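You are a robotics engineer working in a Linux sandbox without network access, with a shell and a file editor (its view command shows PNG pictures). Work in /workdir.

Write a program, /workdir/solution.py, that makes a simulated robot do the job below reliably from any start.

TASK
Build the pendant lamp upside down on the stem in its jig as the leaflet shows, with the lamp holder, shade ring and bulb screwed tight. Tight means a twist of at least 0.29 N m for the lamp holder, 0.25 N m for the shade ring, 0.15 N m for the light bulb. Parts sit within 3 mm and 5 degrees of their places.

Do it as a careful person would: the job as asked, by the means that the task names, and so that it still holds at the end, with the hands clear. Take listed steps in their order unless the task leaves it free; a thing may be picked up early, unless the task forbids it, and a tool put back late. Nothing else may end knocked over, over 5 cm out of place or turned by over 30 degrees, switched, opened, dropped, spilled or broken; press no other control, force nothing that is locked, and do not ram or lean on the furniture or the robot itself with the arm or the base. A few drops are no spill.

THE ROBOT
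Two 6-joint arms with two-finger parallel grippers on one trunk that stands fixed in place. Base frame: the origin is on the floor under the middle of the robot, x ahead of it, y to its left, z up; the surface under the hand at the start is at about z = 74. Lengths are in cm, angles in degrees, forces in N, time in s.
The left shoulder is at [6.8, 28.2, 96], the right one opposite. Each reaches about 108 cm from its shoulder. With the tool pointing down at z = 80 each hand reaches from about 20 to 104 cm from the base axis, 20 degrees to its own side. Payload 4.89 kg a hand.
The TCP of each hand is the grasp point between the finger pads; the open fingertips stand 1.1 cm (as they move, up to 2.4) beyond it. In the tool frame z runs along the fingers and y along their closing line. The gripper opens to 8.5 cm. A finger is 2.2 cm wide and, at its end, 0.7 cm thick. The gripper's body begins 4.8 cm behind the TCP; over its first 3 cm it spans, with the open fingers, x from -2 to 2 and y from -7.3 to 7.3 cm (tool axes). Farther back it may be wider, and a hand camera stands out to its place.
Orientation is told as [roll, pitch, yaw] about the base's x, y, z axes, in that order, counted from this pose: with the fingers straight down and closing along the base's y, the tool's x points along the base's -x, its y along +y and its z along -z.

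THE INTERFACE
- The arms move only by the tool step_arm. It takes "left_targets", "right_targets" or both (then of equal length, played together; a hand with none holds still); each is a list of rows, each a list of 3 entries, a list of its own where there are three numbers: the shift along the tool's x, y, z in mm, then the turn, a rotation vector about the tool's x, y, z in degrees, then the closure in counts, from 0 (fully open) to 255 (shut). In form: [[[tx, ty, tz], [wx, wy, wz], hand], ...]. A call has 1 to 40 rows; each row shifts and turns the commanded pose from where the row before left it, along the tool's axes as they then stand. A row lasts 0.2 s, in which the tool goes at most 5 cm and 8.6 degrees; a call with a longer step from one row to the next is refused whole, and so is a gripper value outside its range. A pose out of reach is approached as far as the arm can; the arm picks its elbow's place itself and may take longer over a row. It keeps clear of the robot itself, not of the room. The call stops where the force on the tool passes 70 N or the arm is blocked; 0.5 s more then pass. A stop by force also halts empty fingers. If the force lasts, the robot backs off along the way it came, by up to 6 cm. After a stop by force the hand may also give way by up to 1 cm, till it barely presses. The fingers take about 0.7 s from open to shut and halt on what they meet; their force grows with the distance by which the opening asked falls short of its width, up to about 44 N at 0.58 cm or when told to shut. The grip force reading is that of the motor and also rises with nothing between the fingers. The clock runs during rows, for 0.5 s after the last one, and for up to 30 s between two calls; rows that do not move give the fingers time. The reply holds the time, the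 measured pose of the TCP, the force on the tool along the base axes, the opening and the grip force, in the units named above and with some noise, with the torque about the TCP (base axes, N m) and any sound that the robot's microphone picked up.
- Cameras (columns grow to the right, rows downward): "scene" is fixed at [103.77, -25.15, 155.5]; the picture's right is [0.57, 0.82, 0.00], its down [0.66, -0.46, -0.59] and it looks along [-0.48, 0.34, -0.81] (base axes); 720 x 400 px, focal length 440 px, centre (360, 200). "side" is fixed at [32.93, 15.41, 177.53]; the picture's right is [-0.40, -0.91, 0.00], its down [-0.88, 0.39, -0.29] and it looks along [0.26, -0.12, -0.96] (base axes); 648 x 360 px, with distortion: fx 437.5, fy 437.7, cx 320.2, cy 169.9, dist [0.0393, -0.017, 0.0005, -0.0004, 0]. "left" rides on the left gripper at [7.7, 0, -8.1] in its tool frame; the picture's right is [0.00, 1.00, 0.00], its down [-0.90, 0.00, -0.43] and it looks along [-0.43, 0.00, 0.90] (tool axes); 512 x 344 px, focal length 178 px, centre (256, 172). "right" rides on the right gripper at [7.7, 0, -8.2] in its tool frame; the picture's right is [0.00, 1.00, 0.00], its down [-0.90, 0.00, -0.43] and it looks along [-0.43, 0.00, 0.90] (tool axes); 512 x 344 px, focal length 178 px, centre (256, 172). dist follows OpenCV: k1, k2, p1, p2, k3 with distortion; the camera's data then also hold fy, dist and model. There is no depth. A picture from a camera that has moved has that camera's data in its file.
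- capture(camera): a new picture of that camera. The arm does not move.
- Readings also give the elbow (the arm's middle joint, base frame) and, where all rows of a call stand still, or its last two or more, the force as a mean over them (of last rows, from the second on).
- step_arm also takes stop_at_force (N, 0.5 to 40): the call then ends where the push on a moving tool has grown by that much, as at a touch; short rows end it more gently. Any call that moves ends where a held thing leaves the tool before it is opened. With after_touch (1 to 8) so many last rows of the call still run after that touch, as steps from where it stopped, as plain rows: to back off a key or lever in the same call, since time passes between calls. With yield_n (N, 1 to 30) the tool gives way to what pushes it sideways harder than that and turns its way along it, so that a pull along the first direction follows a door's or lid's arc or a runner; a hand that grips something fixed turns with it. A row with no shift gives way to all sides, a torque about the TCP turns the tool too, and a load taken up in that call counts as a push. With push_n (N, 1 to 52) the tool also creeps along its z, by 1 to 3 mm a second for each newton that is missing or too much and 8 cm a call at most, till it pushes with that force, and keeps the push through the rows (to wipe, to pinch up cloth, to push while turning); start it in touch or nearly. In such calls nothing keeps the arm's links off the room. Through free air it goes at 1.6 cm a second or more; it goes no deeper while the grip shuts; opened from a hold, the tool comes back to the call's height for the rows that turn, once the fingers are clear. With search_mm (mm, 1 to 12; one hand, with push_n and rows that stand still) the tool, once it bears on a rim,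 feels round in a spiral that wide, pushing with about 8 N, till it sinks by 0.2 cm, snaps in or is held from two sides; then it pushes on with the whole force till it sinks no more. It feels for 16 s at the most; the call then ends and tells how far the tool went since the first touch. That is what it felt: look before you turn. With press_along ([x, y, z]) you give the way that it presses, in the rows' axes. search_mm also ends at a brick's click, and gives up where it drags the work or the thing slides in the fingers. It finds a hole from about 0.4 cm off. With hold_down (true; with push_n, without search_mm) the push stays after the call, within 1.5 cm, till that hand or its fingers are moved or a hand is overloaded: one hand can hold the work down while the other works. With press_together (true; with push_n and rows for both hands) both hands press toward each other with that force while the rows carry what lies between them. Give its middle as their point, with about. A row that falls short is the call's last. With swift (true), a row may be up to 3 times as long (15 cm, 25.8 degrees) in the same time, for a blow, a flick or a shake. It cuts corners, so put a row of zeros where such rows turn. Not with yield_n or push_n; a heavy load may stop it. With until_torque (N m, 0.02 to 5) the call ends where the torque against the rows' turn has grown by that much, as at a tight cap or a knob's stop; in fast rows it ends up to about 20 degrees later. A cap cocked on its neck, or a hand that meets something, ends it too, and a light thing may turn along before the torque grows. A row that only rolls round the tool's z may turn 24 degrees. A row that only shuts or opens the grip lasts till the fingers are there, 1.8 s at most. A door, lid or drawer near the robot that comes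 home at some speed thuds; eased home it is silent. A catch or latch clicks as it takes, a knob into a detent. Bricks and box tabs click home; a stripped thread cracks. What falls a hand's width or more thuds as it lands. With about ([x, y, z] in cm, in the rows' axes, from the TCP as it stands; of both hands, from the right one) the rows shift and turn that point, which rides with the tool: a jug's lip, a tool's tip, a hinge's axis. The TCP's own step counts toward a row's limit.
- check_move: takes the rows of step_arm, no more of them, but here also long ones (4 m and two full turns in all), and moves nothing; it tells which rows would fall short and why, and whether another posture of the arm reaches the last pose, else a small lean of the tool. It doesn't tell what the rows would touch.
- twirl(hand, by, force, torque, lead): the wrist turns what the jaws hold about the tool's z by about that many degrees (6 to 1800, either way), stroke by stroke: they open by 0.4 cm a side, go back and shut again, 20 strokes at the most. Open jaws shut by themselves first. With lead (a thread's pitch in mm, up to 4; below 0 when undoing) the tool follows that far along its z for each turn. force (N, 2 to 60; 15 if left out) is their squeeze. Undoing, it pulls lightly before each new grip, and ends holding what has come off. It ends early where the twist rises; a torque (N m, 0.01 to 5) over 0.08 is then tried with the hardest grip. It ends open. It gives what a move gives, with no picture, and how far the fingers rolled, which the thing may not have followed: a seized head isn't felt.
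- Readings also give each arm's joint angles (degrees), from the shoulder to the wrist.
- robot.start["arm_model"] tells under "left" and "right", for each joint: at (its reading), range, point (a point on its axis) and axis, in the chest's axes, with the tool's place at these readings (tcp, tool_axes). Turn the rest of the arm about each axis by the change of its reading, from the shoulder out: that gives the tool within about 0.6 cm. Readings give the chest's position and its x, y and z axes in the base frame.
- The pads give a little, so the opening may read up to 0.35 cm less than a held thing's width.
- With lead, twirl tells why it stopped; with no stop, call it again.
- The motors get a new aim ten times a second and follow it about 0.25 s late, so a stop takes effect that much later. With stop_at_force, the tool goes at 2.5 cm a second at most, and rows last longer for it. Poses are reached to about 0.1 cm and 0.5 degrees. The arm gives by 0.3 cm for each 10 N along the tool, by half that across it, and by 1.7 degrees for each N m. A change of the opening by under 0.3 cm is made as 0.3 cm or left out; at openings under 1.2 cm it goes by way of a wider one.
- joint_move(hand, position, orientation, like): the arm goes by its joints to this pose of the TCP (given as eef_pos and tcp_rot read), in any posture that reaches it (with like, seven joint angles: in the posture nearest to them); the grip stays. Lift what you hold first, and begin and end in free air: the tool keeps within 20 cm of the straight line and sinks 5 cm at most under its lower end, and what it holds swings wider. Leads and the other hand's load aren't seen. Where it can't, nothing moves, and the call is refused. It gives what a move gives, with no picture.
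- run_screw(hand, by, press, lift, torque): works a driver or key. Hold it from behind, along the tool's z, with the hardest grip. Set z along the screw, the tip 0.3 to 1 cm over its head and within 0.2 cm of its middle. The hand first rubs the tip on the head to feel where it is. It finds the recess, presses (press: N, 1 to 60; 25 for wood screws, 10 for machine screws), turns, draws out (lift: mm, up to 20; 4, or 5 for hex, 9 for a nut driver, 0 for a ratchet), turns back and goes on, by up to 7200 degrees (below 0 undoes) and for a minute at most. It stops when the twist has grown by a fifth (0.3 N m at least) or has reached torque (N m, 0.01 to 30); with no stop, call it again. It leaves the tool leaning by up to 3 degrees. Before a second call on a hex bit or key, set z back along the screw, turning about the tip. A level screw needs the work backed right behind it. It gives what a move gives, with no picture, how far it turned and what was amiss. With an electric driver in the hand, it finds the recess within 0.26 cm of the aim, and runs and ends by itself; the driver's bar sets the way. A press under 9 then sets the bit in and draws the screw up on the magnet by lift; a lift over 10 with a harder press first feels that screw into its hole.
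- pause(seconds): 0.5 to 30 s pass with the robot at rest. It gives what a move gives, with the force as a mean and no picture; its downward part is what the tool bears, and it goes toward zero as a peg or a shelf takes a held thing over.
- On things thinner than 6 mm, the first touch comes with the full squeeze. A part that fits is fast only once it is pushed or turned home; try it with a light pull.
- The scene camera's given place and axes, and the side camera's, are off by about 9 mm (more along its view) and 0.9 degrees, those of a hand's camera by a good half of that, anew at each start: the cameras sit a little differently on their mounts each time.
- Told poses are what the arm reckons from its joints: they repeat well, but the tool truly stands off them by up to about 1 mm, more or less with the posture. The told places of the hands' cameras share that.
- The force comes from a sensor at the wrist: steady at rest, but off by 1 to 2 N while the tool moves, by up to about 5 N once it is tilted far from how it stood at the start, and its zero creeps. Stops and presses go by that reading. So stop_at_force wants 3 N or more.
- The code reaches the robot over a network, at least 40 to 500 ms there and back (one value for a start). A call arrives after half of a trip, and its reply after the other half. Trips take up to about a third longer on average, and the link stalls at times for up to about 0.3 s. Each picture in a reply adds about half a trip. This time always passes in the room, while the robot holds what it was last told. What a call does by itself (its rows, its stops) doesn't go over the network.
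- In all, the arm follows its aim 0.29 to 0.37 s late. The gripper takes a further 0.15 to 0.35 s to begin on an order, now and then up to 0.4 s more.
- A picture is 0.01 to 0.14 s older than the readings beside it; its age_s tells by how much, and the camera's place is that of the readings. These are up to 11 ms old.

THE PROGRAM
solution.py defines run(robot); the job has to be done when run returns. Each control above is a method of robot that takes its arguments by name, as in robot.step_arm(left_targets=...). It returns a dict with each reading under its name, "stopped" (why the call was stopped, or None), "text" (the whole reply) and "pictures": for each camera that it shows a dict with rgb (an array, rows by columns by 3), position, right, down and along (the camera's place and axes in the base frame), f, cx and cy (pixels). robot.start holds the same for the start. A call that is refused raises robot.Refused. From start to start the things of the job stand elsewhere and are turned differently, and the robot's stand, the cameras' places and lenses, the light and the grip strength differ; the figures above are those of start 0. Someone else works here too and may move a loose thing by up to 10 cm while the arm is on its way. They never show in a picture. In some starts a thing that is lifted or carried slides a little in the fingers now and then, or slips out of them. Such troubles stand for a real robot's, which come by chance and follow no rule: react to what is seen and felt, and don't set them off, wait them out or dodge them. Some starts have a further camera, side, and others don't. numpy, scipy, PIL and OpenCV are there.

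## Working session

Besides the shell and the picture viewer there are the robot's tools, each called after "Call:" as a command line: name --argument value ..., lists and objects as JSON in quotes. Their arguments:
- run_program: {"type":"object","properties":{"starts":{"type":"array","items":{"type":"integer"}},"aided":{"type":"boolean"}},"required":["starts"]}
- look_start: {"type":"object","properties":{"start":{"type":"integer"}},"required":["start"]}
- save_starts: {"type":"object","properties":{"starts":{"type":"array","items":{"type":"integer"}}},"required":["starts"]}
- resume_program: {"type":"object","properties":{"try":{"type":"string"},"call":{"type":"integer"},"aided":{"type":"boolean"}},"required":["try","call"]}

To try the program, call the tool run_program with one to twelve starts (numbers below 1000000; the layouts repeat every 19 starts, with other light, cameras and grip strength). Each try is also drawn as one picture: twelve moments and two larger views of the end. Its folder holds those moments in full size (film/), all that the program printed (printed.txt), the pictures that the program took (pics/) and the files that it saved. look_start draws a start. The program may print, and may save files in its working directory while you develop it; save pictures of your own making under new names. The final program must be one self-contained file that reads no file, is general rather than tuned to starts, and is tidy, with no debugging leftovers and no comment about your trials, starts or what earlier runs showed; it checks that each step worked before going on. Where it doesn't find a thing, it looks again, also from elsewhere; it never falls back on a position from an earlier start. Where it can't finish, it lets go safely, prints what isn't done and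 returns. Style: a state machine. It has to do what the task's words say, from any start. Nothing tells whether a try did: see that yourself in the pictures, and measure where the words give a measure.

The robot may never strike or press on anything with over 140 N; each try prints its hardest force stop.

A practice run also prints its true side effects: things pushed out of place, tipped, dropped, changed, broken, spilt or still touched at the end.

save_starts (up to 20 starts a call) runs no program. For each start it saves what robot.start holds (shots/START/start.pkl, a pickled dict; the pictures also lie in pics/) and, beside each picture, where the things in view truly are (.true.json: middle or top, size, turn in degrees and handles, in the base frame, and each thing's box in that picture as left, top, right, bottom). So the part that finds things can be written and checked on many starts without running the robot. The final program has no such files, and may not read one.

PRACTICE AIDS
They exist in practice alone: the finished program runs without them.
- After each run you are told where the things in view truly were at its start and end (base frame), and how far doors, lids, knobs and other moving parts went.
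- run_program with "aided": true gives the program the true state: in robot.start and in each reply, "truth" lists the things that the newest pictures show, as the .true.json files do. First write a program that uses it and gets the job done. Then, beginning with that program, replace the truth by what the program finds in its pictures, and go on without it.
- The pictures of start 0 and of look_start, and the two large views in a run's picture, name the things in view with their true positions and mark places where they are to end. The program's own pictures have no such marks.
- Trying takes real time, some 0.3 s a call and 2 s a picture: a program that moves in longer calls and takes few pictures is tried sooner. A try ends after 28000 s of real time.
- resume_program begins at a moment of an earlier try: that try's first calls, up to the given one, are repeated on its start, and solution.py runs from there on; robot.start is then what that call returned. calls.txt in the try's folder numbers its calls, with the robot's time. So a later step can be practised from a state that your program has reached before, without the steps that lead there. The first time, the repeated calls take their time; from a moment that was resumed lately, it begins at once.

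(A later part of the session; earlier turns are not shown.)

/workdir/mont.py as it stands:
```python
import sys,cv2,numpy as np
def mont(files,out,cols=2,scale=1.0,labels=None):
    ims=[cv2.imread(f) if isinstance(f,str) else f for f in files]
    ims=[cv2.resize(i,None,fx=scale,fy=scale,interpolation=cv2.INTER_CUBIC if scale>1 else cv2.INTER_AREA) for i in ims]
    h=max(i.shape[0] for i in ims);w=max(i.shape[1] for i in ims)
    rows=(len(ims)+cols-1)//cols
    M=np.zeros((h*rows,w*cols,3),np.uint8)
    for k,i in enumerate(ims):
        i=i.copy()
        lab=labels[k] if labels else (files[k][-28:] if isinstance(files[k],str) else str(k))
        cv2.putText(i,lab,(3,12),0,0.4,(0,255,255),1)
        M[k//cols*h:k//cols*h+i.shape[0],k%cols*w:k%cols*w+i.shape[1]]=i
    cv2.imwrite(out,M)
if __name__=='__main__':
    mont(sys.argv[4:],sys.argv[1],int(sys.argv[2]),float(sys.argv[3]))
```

View /workdir/v/a.png

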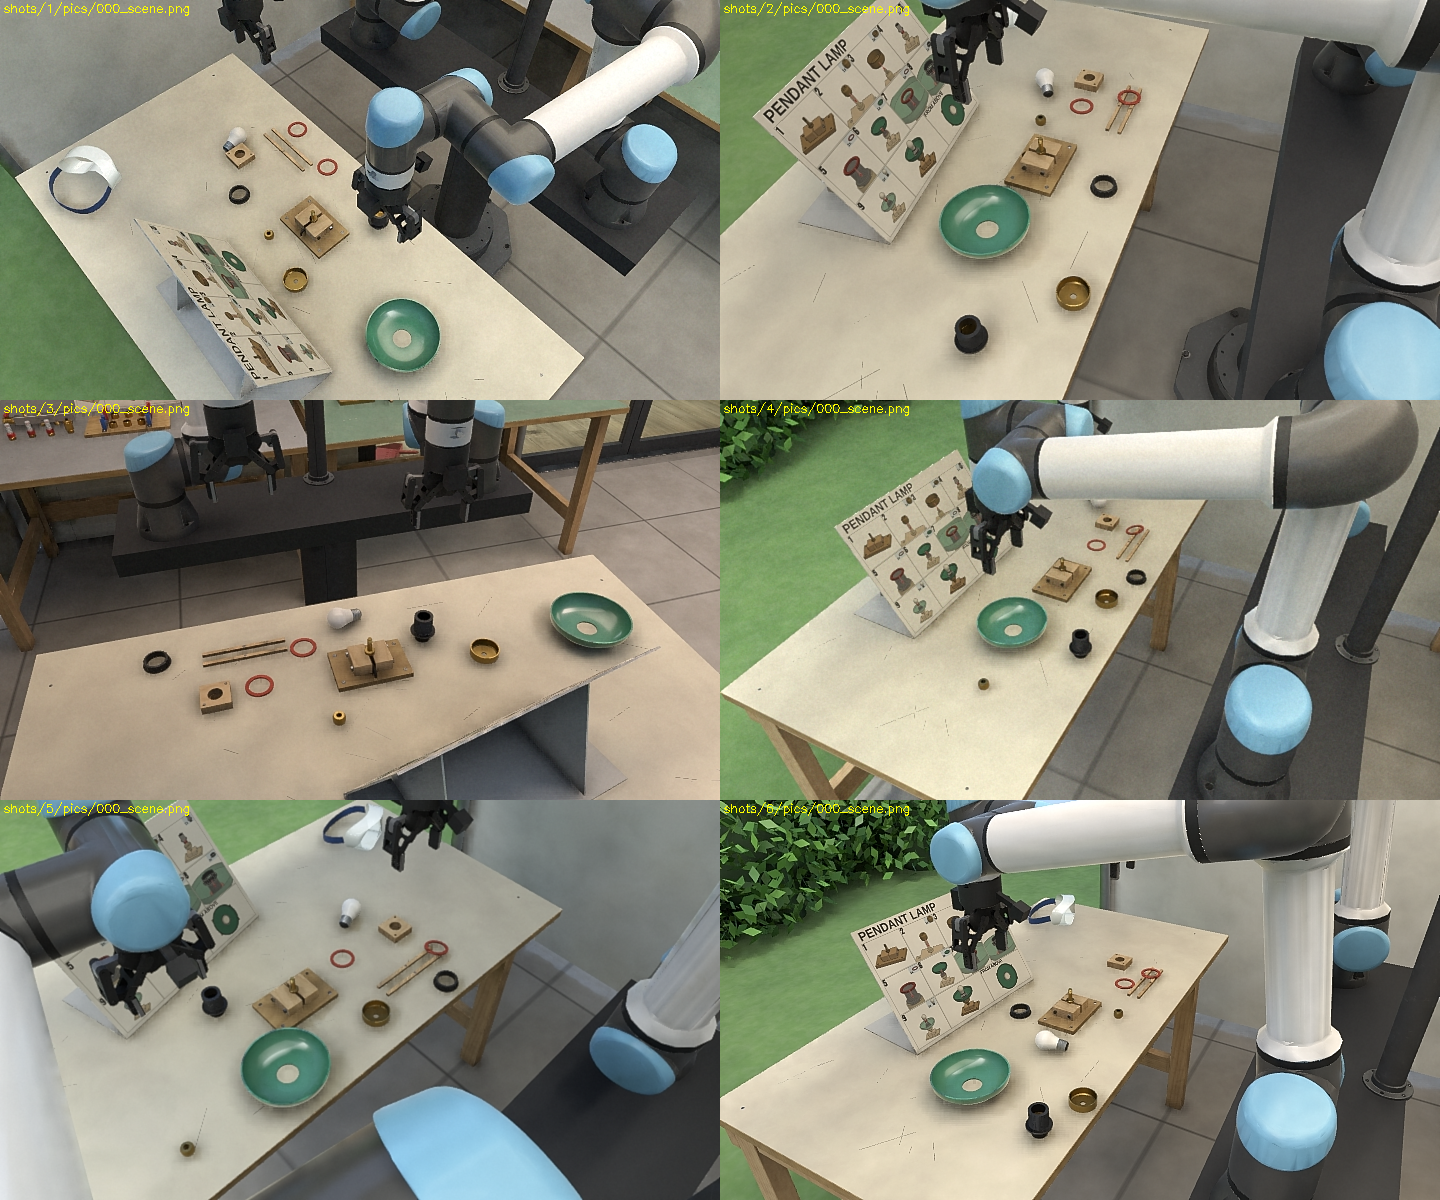

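View /workdir/v/b.png

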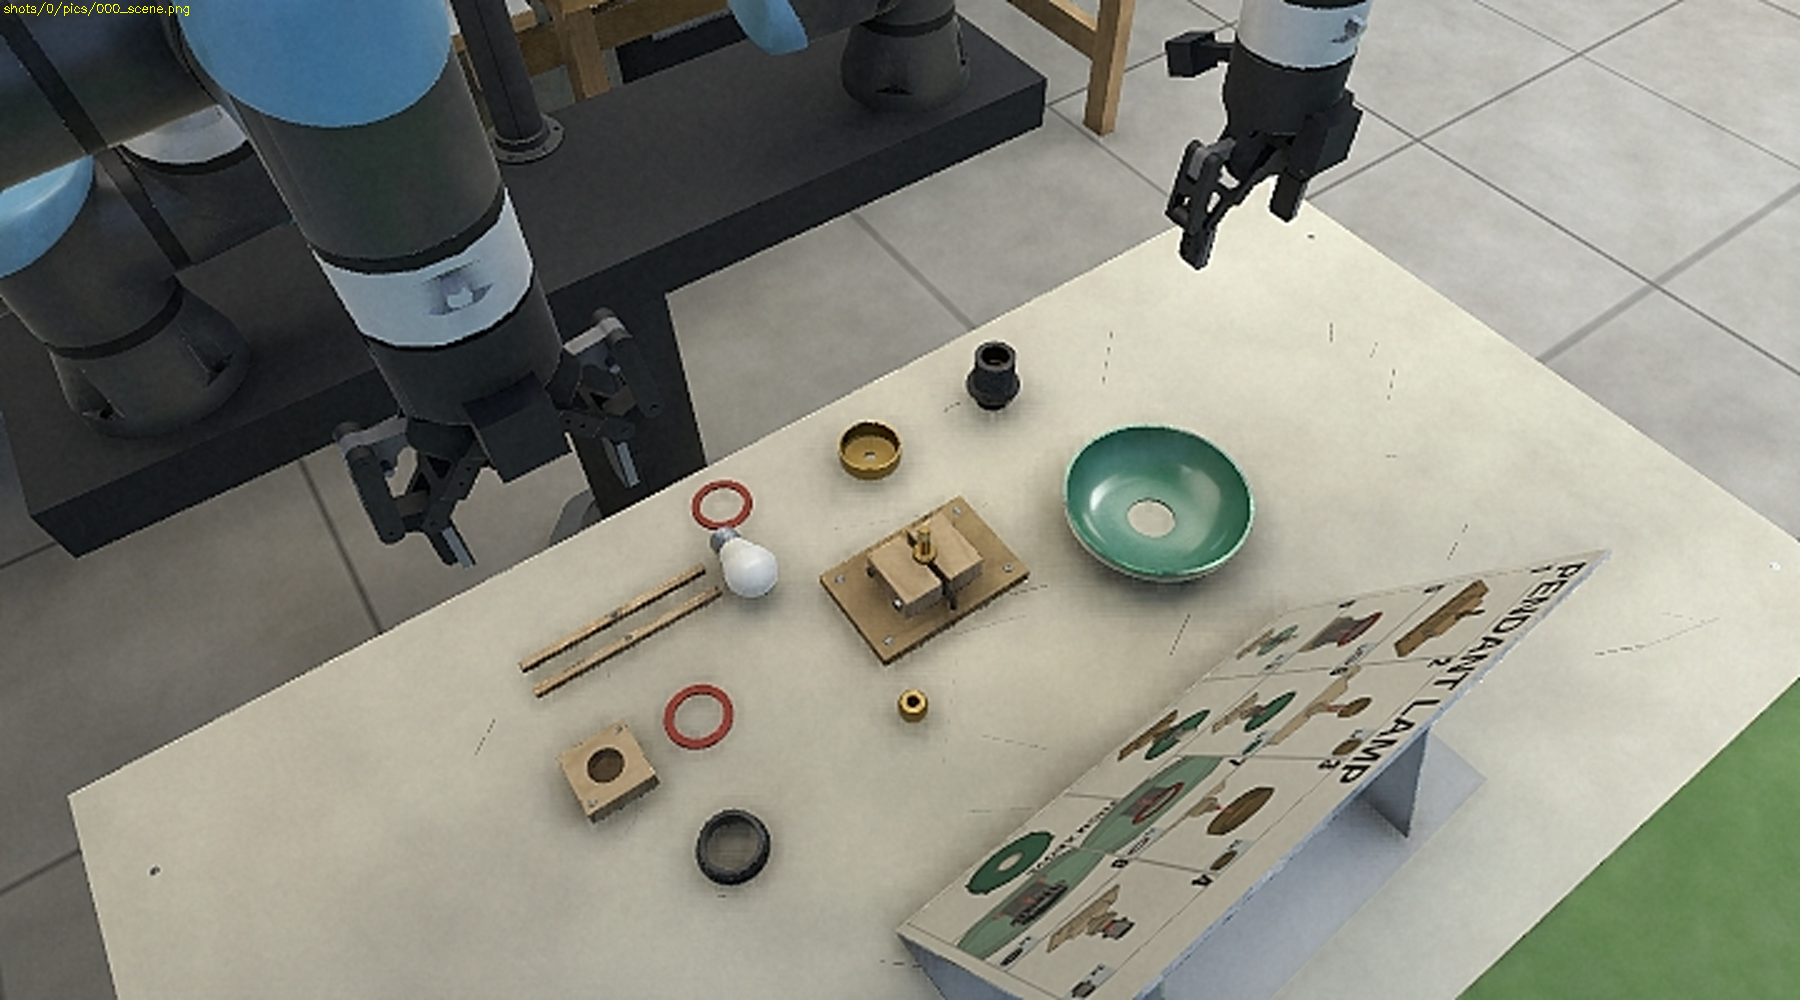

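```bash
cd /workdir; mkdir -p dev; cat > dev/lib0.py <<'E'
import math, time, pickle
import numpy as np
from scipy.spatial.transform import Rotation as Rot
R0 = np.diag([-1.0, 1.0, -1.0])
def rpy_to_R(rpy):
    return Rot.from_euler('xyz', rpy, degrees=True).as_matrix() @ R0
def R_to_rpy(R):
    return Rot.from_matrix(R @ R0).as_euler('xyz', degrees=True)
class Bot:
    def __init__(s, robot):
        s.r = robot; s.last = robot.start; s.grip = {'left': 0, 'right': 0}; s.st = dict(robot.start); s.n = 0
    def upd(s, rep):
        s.st.update(rep); s.last = rep; return rep
    def pose(s, h):
        return np.array(s.st[h + '_eef_pos'], float), rpy_to_R(s.st[h + '_tcp_rot'])
    def rows(s, p0, Ra, p1, Rb, g, step=4.0, turn=8.0):
        rv = Rot.from_matrix(Ra.T @ Rb).as_rotvec(degrees=True)
        n = max(1, math.ceil(max(np.linalg.norm(p1 - p0) / step, np.linalg.norm(rv) / turn)))
        out = []; R = Ra; dR = Rot.from_rotvec(rv / n, degrees=True).as_matrix()
        for i in range(n):
            out.append([(R.T @ (p1 - p0) / n * 10).tolist(), (rv / n).tolist(), int(g)]); R = R @ dR
        return out
    def move(s, h, p, R=None, g=None, step=4.0, turn=8.0, hold=0, **kw):
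        p0, Ra = s.pose(h)
        if R is None: R = Ra
        if g is not None: s.grip[h] = g
        rows = s.rows(p0, Ra, np.array(p, float), R, s.grip[h], step, turn) + [[[0,0,0],[0,0,0],int(s.grip[h])]] * hold
        for i in range(0, len(rows), 40):
            rep = s.upd(s.r.step_arm(**{h + '_targets': rows[i:i + 40]}, **kw))
            if rep['stopped']:
                print('STOP', rep['stopped']); break
        return rep
    def cap(s, c):
        rep = s.r.capture(camera=c); return rep['pictures'][c]
    def show(s, h, tag=''):
        print(tag, 't=%.1f' % s.st['time_s'], h, s.st[h+'_eef_pos'], s.st[h+'_tcp_rot'], 'F', s.st[h+'_ft_force'], 'T', s.st[h+'_ft_torque'], 'gap', s.st[h+'_finger_gap'], s.st[h+'_finger_force'], s.st[h+'_joint angles'], s.last.get('stopped'))
CAM = np.array([7.7, 0, -8.15])
def cam_pose(target, rpy, dist):
    R = rpy_to_R(rpy); along = R @ np.array([-0.43, 0, 0.903])
    return np.array(target) - along * dist - R @ CAM, R
E
cat dev/lib0.py > solution.py; cat >> solution.py <<'E'
def run(robot):
    b = Bot(robot)
    print([k for k in robot.start]); print([a for a in dir(robot) if not a.startswith('_')])
    c = np.array([92.9, 7.9, 87.3])
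    for dy, dz, d in [(0, -3, 24), (9, 2, 17), (-9, 2, 17), (-9, -8, 17), (9,-8,17)]:
        t = c + [dz * 0.59, dy, dz * 0.81]
        p, R = cam_pose(t, [0, -29, 4], d)
        rep = b.move('left', p, R, hold=2); b.show('left')
        print(rep['text']); print(list(rep['pictures']))
        rep = robot.capture(camera='left'); print(rep['text'], list(rep))
E
```

```text
(no output)
```

Call:
run_program --starts '[0]' --aided true

```text
start 0: the program ran to its end; ended at 12 s after 10 calls; force stops 0; side effects: none; picture: runs/002_start0/film.png
truly, at the start (base frame, cm): brass spacer middle [71.5, -2.9, 74.9], turned -50.0 degrees; brass cup middle [48.0, 8.7, 75.0], turned -126.0 degrees; fibre washer middle [44.9, -5.4, 74.2], turned -90.0 degrees; fibre washer middle [62.2, -17.1, 74.2], turned -97.0 degrees; glass shade middle [68.4, 25.4, 75.8], turned 113.0 degrees; lamp holder middle [48.7, 22.6, 77.0], turned -176.0 degrees; shade ring middle [72.9, -20.0, 74.7], turned 126.0 degrees; light bulb middle [52.3, -7.3, 75.9], turned 115.0 degrees; pendant leaflet middle [92.9, 7.9, 87.3], turned -86.0 degrees
truly, at the end (base frame, cm): brass spacer middle [71.5, -2.9, 74.9], turned -50.0 degrees; brass cup middle [48.0, 8.7, 75.0], turned -126.0 degrees; fibre washer middle [44.9, -5.4, 74.2], turned -90.0 degrees; fibre washer middle [62.2, -17.1, 74.2], turned -97.0 degrees; glass shade middle [68.4, 25.4, 75.8], turned 113.0 degrees; lamp holder middle [48.7, 22.6, 77.0], turned -176.0 degrees; shade ring middle [72.9, -20.0, 74.7], turned 126.0 degrees; light bulb middle [52.3, -7.3, 75.9], turned 115.0 degrees; pendant leaflet middle [92.9, 7.9, 87.3], turned -86.0 degrees
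an force: [-0.22, 0.15, 0.24]
right_ft_torque: [-0.01, -0.06, 0.0]
right_finger_gap: 8.51
right_finger_force: 0.1
right_joint angles: [6.9, 15.5, 0.0, 80.9, 96.4, 90.0, 6.9]
right_elbow: [17.2, -39.91, 136.99]
left joints allow a turn about the tool's z of: [190.0, -150.0]
chest position: [-0.01, 0.0, 96.01]
chest axes: [[1.0, -0.0001, 0.0], [0.0001, 1.0, 0.0], [0.0, 0.0, 1.0]]
[]
taken ['stopped', 'text', 'taken', 'truth', 'pictures']
 t=9.7 left [85.09, -1.32, 87.32] [0.1, -29.0, 4.0] F [0.4, -0.7, 0.1] T [0.11, 0.07, 0.05] gap 8.51 0.0 [23.7, 55.0, 0.0, 59.5, 140.7, 103.1, 24.7] None
time_s: 9.7
left_eef_pos: [85.09, -1.32, 87.32]
left_tcp_rot: [0.1, -29.0, 4.0]
left_ft_force: [0.4, -0.7, 0.1]
left_mean force: [-0.12, -0.58, -0.2]
left_ft_torque: [0.11, 0.07, 0.05]
left_finger_gap: 8.51
left_finger_force: 0.0
left_joint angles: [23.7, 55.0, 0.0, 59.5, 140.7, 103.1, 24.7]
left_elbow: [37.6, 27.41, 120.39]
right_eef_pos: [64.24, -21.39, 108.34]
right_tcp_rot: [0.0, 0.0, 0.0]
right_ft_force: [0.0, 0.2, 0.3]
right_mean force: [-0.16, 0.09, 0.17]
right_ft_torque: [-0.03, -0.01, 0.0]
right_finger_gap: 8.51
right_finger_force: 0.0
right_joint angles: [7.0, 15.5, 0.0, 80.9, 96.4, 90.0, 6.9]
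right_elbow: [17.2, -39.91, 136.99]
left joints allow a turn about the tool's z of: [200.0, -150.0]
chest position: [-0.01, 0.0, 96.01]
chest axes: [[1.0, 0.0, 0.0], [0.0, 1.0, 0.0], [0.0, 0.0, 1.0]]
[]
taken ['stopped', 'text', 'taken', 'truth', 'pictures']
 t=12.1 left [85.12, 16.72, 87.31] [-0.1, -29.2, 4.0] F [0.2, -1.1, -0.2] T [0.15, 0.03, 0.06] gap 8.51 0.1 [10.5, 44.9, 0.0, 80.0, 153.3, 97.0, 12.7] None
time_s: 12.1
left_eef_pos: [85.12, 16.72, 87.31]
left_tcp_rot: [-0.1, -29.2, 4.0]
left_ft_force: [0.2, -1.1, -0.2]
left_mean force: [-0.04, -0.52, -0.09]
left_ft_torque: [0.15, 0.03, 0.06]
left_finger_gap: 8.51
left_finger_force: 0.1
left_joint angles: [10.5, 44.9, 0.0, 80.0, 153.3, 97.0, 12.7]
left_elbow: [35.41, 35.91, 126.09]
right_eef_pos: [64.25, -21.4, 108.33]
right_tcp_rot: [0.0, 0.0, 0.0]
right_ft_force: [-0.1, 0.3, 0.2]
right_mean force: [-0.06, 0.18, 0.2]
right_ft_torque: [-0.04, -0.02, 0.0]
right_finger_gap: 8.51
right_finger_force: 0.0
right_joint angles: [7.0, 15.5, 0.0, 80.9, 96.4, 90.0, 6.9]
right_elbow: [17.2, -39.91, 136.91]
left joints allow a turn about the tool's z of: [180.0, -160.0]
chest position: [-0.01, 0.0, 96.01]
chest axes: [[1.0, 0.0001, 0.0], [-0.0001, 1.0, 0.0], [0.0, 0.0, 1.0]]
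[]
taken ['stopped', 'text', 'taken', 'truth', 'pictures']
```

```bash
cd /workdir; ls runs/002_start0 runs/002_start0/pics; head -c 1500 runs/002_start0/printed.txt; cat runs/002_start0/calls.txt | cut -c1-200; python3 mont.py v/a.png 2 1.9 runs/002_start0/pics/*left.png
```

```text
runs/002_start0:
calls.txt
film
film.png
pics
printed.txt
solution.py

runs/002_start0/pics:
000_left.json
000_left.png
000_right.json
000_right.png
000_scene.json
000_scene.png
000_side.json
000_side.png
002_left.json
002_left.png
005_left.json
005_left.png
007_left.json
007_left.png
009_left.json
009_left.png
012_left.json
012_left.png
['stopped', 'text', 'time_s', 'left_eef_pos', 'left_tcp_rot', 'left_ft_force', 'left_ft_torque', 'left_finger_gap', 'left_finger_force', 'left_joint angles', 'left_elbow', 'right_eef_pos', 'right_tcp_rot', 'right_ft_force', 'right_ft_torque', 'right_finger_gap', 'right_finger_force', 'right_joint angles', 'right_elbow', 'chest position', 'chest axes', 'truth', 'pictures', 'arm_model']
['Refused', 'start']
 t=2.8 left [82.33, 7.23, 95.39] [0.2, -29.1, 3.9] F [-0.3, -0.4, 0.2] T [0.07, 0.0, 0.02] gap 8.51 0.0 [18.4, 41.0, 0.0, 73.3, 141.4, 100.8, 19.7] None
time_s: 2.8
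left_eef_pos: [82.33, 7.23, 95.39]
left_tcp_rot: [0.2, -29.1, 3.9]
left_ft_force: [-0.3, -0.4, 0.2]
left_mean force: [0.51, -0.65, 0.3]
left_ft_torque: [0.07, 0.0, 0.02]
left_finger_gap: 8.51
left_finger_force: 0.0
left_joint angles: [18.4, 41.0, 0.0, 73.3, 141.4, 100.8, 19.7]
left_elbow: [32.19, 32.5, 128.12]
right_eef_pos: [64.24, -21.42, 108.33]
right_tcp_rot: [0.0, 0.0, 0.0]
right_ft_force: [-0.2, 0.2, 0.3]
right_mean force: [-0.1, 0.04, 0.2]
right_ft_torque: [-0.02, -0.03, 0.01]
right_finger_gap: 8.51
right_finger_force: 0.1
right_joint angles: [6.9, 15.5, 0.0, 80.9, 96.5, 90.0, 6.9]
right_elbow: [17.2, -39.9, 136.99]
left joints allow a turn about the tool's z of: [190.0, -150.0]
chest position: [-0.01, 0.0, 96.01]
chest axes: [[1.0, -0.0001, 0.0], [0.0001, 1.0, 0.0], [0.0, 0.0, 1.0]]
[]
taken ['stopped', 'text', 'taken', 'truth', 'pictures']
 t=5.1 left [90.92, 16.75, 95.39] [0.1, -29.1, 3.9] F [0.1, -0.7,1 2.8 s step_arm
2 3.0 s capture
3 5.1 s step_arm
4 5.3 s capture
5 7.6 s step_arm
6 7.7 s capture
7 9.7 s step_arm
8 9.8 s capture
9 12.1 s step_arm
10 12.3 s capture
```

View /workdir/v/a.png

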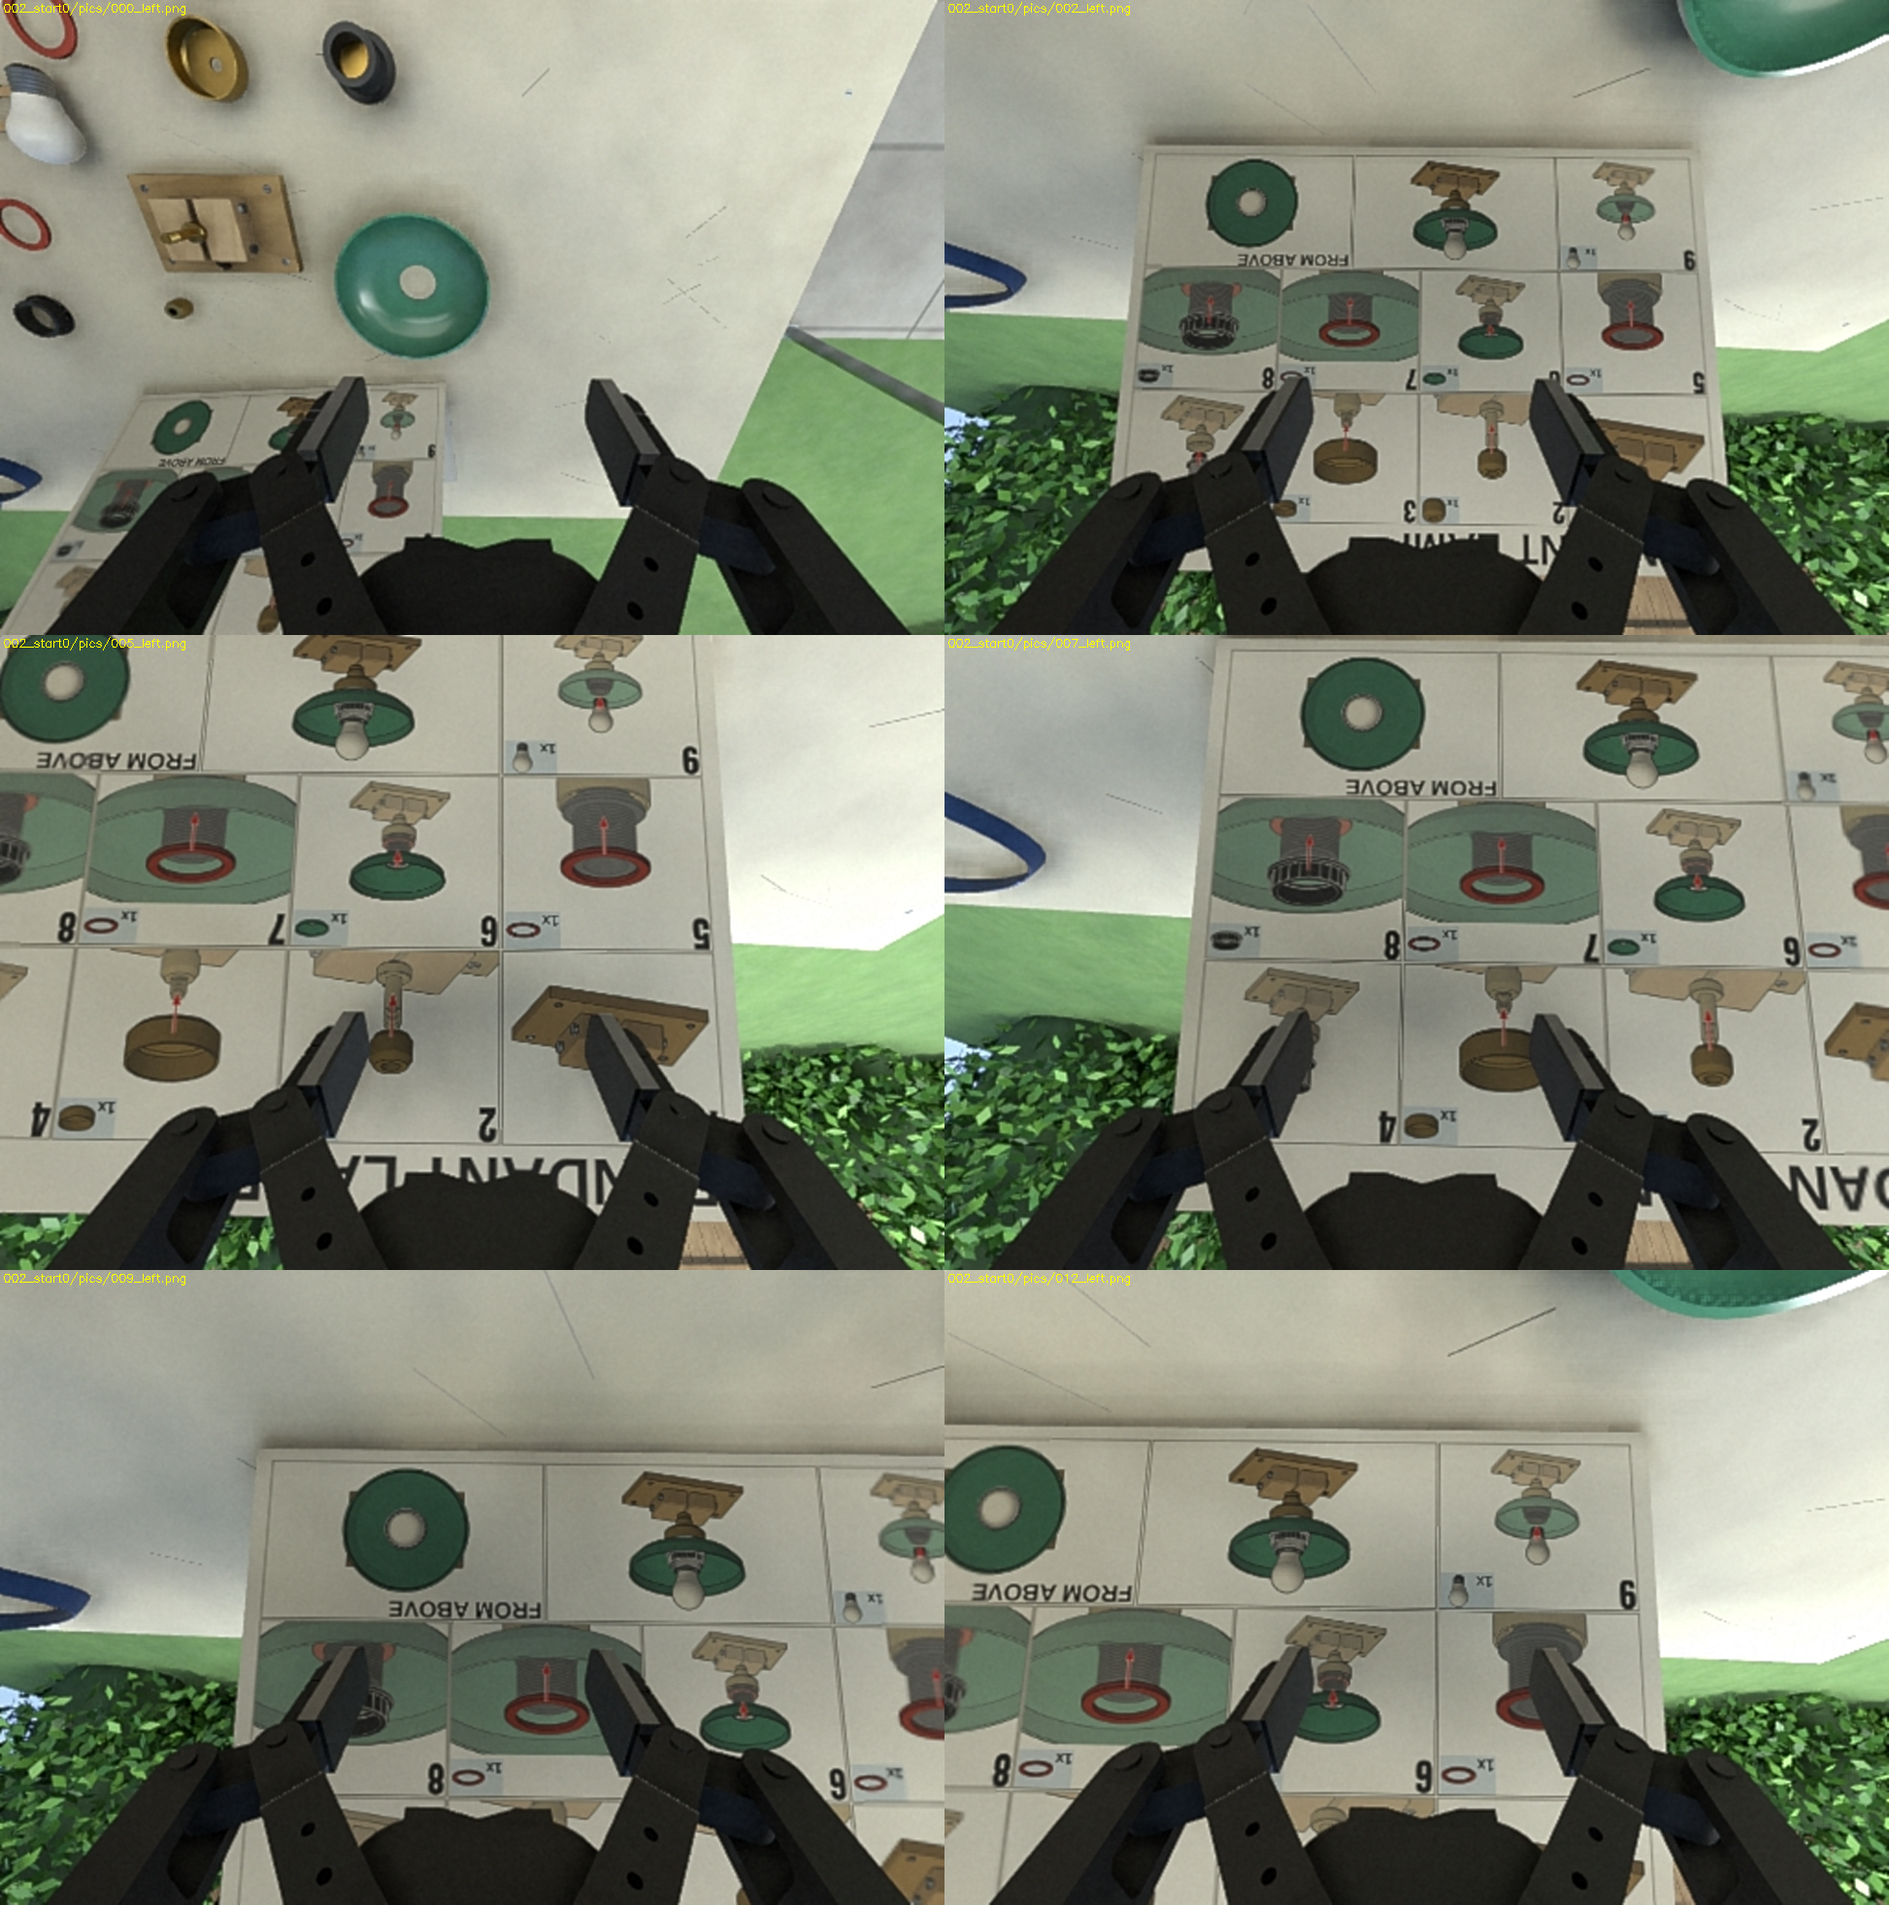

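```bash
cd /workdir; cat dev/lib0.py > solution.py; cat >> solution.py <<'E'
def run(robot):
    b = Bot(robot); log = []
    def view(h, tag, t, rpy, d, up=8, off=0.0):
        p, R = cam_pose(t, rpy, d)
        p = p + off * (R @ np.array([-0.9, 0, -0.43]))
        p0, Ra = b.pose(h)
        if up:
            b.move(h, [p0[0], p0[1], max(p0[2], 94)], Ra)
            b.move(h, [p[0], p[1], max(p[2], 94)], R)
        b.move(h, p, R, hold=3, stop_at_force=None) if False else b.move(h, p, R, hold=3)
        b.show(h, tag)
        pic = b.cap(h); log.append(dict(tag=tag, hand=h, pic=pic, pose=b.pose(h), q=b.st[h+'_joint angles']))
    J = [60.2, 5.0, 78]
    b.move('right', [55, -45, 108])
    for yaw in (-80, -40, 0, 40):
        view('left', 'jig', J, [0, 10, yaw], 24, up=0)
    view('left', 'jig', J, [0, 25, 0], 17, up=0)
    view('left', 'jig', J, [20, 0, 0], 24, up=0)
    view('left', 'jig', J, [-20, 0, 0], 24, up=0)
    view('left', 'jig', J, [0, -20, 0], 18, up=0)
    view('left', 'stemside', [60.2, 5.0, 82], [0, -50, 0], 15)
    view('left', 'holdertop', [48.7, 22.6, 80], [0, 25, 0], 15)
    view('left', 'holder45', [48.7, 22.6, 79], [0, -15, 0], 15)
    view('left', 'holderside', [48.7, 22.6, 79], [0, -52, 0], 16)
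    view('left', 'cuptop', [48, 8.7, 76], [0, 25, 0], 15)
    view('left', 'cup45', [48, 8.7, 76], [0, -10, 0], 14)
    view('left', 'cupside', [48, 8.7, 78], [0, -52, 0], 16)
    view('left', 'shadetop', [68.4, 25.4, 77], [0, 25, 0], 17)
    view('left', 'shade45', [68.4, 25.4, 77], [0, -10, -30], 19)
    view('left', 'shadeside', [68.4, 25.4, 78.5], [0, -55, -60], 22)
    p0, Ra = b.pose('left'); b.move('left', [p0[0], p0[1], 98]); b.move('left', [55, 40, 105], rpy_to_R([0,0,0]))
    for yaw in (80, 40, 0, -40):
        view('right', 'jig', J, [0, 10, yaw], 24, up=0)
    view('right', 'jig', J, [20, 0, 0], 24, up=0)
    view('right', 'jig', J, [-20, 0, 0], 24, up=0)
    view('right', 'spacertop', [71.5, -2.9, 75.8], [0, 20, 40], 14.5)
    view('right', 'spacer45', [71.5, -2.9, 75.8], [0, -10, 70], 13.5)
    view('right', 'ringtop', [72.9, -20, 75.5], [0, 25, 0], 15)
    view('right', 'ring45', [72.9, -20, 75.5], [0, -10, 0], 14)
    view('right', 'ringside', [72.9, -20, 78], [0, -52, 70], 16)
    view('right', 'washertop', [62.2, -17.1, 74.4], [0, 25, 0], 16)
    view('right', 'bulbtop', [52.3, -7.3, 76], [0, 25, 0], 17)
    view('right', 'bulbside', [52.3, -7.3, 78.5], [0, -50, 90], 18)
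    view('right', 'block45', [62, -26, 76], [0, -10, 0], 15)
    view('right', 'rails', [51.5, -21, 75], [0, -10, 0], 16)
    pickle.dump(log, open('log.pkl', 'wb'))
E
```

```text
(no output)
```

Call:
run_program --starts '[0]'

```text
start 0: the program ran to its end; ended at 174 s after 111 calls; force stops 0; side effects: none; picture: runs/003_start0/film.png
truly, at the start (base frame, cm): brass spacer middle [71.5, -2.9, 74.9], turned -50.0 degrees; brass cup middle [48.0, 8.7, 75.0], turned -126.0 degrees; fibre washer middle [44.9, -5.4, 74.2], turned -90.0 degrees; fibre washer middle [62.2, -17.1, 74.2], turned -97.0 degrees; glass shade middle [68.4, 25.4, 75.8], turned 113.0 degrees; lamp holder middle [48.7, 22.6, 77.0], turned -176.0 degrees; shade ring middle [72.9, -20.0, 74.7], turned 126.0 degrees; light bulb middle [52.3, -7.3, 75.9], turned 115.0 degrees; pendant leaflet middle [92.9, 7.9, 87.3], turned -86.0 degrees
truly, at the end (base frame, cm): brass spacer middle [71.5, -2.9, 74.9], turned -50.0 degrees; brass cup middle [48.0, 8.7, 75.0], turned -126.0 degrees; fibre washer middle [44.9, -5.4, 74.2], turned -90.0 degrees; fibre washer middle [62.2, -17.1, 74.2], turned -97.0 degrees; glass shade middle [68.4, 25.4, 75.8], turned 113.0 degrees; lamp holder middle [48.7, 22.6, 77.0], turned -176.0 degrees; shade ring middle [72.9, -20.0, 74.7], turned 126.0 degrees; light bulb middle [52.3, -7.3, 75.9], turned 115.0 degrees
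6, 38.6, 0.0, 70.0, 101.9, 97.4, -47.0] None
jig t=96.7 right [60.1, 4.82, 91.77] [0.3, 10.0, 40.0] F [-0.3, -0.2, 0.2] T [0.04, -0.04, -0.01] gap 8.51 0.0 [30.5, 39.7, 0.0, 67.1, 96.9, 91.4, -9.3] None
jig t=99.4 right [59.92, 4.95, 91.83] [-0.3, 9.8, 0.2] F [-0.3, -0.4, 0.6] T [0.06, -0.05, -0.01] gap 8.51 0.1 [28.7, 38.4, 0.0, 69.6, 99.2, 85.6, 28.1] None
jig t=102.3 right [60.04, 5.22, 91.7] [-0.1, 10.0, -40.2] F [-0.4, -0.7, 0.3] T [0.11, -0.08, -0.01] gap 8.51 0.2 [27.2, 35.7, 0.0, 75.6, 107.3, 80.8, 67.1] None
jig t=105.2 right [57.53, 0.28, 90.76] [20.2, 0.1, 0.0] F [-0.4, -1.3, 0.0] T [0.18, -0.05, -0.02] gap 8.51 0.0 [20.8, 25.2, 0.0, 99.4, 132.0, 71.1, 22.1] None
jig t=108.1 right [57.61, 9.67, 90.65] [-20.1, -0.1, -0.2] F [-0.1, 0.9, -0.8] T [-0.18, 0.0, -0.01] gap 8.51 0.1 [39.5, 45.6, 0.0, 59.3, 91.8, 105.4, 41.5] None
spacertop t=113.7 right [73.83, -0.92, 79.94] [-0.1, 20.2, 40.0] F [-0.4, 0.3, 0.8] T [-0.01, -0.09, 0.03] gap 8.51 0.1 [23.3, 65.3, 0.0, 36.1, 82.1, 95.9, -15.8] None
spacer45 t=119.9 right [71.91, -1.86, 80.07] [-0.1, -9.9, 69.9] F [0.1, -0.3, 0.1] T [0.06, 0.0, 0.0] gap 8.51 0.0 [18.9, 46.3, 0.0, 78.8, 131.5, 82.4, -50.6] None
ringtop t=126.8 right [76.15, -20.03, 79.92] [-0.1, 25.3, -0.3] F [-0.8, -0.7, 1.5] T [0.11, -0.2, -0.03] gap 8.51 0.1 [6.0, 58.2, 0.0, 50.2, 83.2, 87.4, 5.7] None
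ring45 t=132.8 right [73.73, -20.12, 80.2] [-0.1, -10.1, 0.2] F [0.3, 0.1, -0.5] T [-0.01, 0.02, -0.01] gap 8.51 0.1 [7.5, 39.5, 0.0, 93.0, 142.5, 91.4, 7.3] None
ringside t=139.8 right [71.31, -24.14, 82.45] [0.2, -52.0, 69.8] F [-1.4, -1.1, -0.8] T [0.2, -0.16, -0.1] gap 8.51 0.0 [-13.2, 38.8, 0.0, 109.3, 156.6, 38.5, -79.0] None
washertop t=147.2 right [65.66, -17.15, 79.8] [-0.1, 24.8, -0.2] F [-0.7, -0.6, 1.8] T [0.09, -0.2, -0.01] gap 8.51 0.0 [9.2, 45.1, 0.0, 75.7, 96.3, 86.2, 8.5] None
bulbtop t=152.7 right [55.7, -7.29, 82.3] [0.1, 24.9, 0.0] F [-0.8, -0.7, 1.9] T [0.1, -0.22, -0.03] gap 8.51 0.0 [18.9, 37.6, 0.0, 85.6, 99.4, 82.0, 17.2] None
bulbside t=160.3 right [52.23, -13.6, 83.57] [0.3, -49.9, 89.8] F [-1.4, -2.2, 0.6] T [0.16, -0.15, -0.15] gap 8.51 0.0 [-4.4, 23.9, 0.0, 128.4, 146.8, 40.3, -97.0] None
block45 t=167.7 right [62.36, -25.97, 81.49] [-0.1, -10.2, 0.2] F [0.1, 0.1, 0.0] T [-0.03, 0.01, -0.01] gap 8.51 0.1 [2.9, 25.9, 0.0, 115.5, 151.6, 90.6, 2.7] None
rails t=173.5 right [51.15, -20.98, 81.3] [-0.1, -9.8, -0.2] F [0.5, 0.4, 0.0] T [-0.06, 0.04, -0.03] gap 8.51 0.1 [10.3, 17.9, 0.0, 129.3, 156.9, 91.8, 10.3] None
```

```bash
cd /workdir; python3 -c "
import pickle,cv2
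from mont import mont
L=pickle.load(open('runs/003_start0/log.pkl','rb'))
ims=[cv2.cvtColor(l['pic']['rgb'],cv2.COLOR_RGB2BGR) for l in L]
lab=[str(i)+l['tag'] for i,l in enumerate(L)]
def cr(i): return ims[i][40:270,126:386]
idx=[4,7,8,9,10,11,12,13,14]
mont([cr(i) for i in idx],'v/a.png',3,2.2,[lab[i] for i in idx])
idx=[24,25,26,27,28,29,30,31,32]
mont([cr(i) for i in idx],'v/b.png',3,2.2,[lab[i] for i in idx])
idx=[15,16,17,33]
mont([ims[i] for i in idx],'v/c.png',2,1.4,[lab[i] for i in idx])
"
```

```text
(no output)
```

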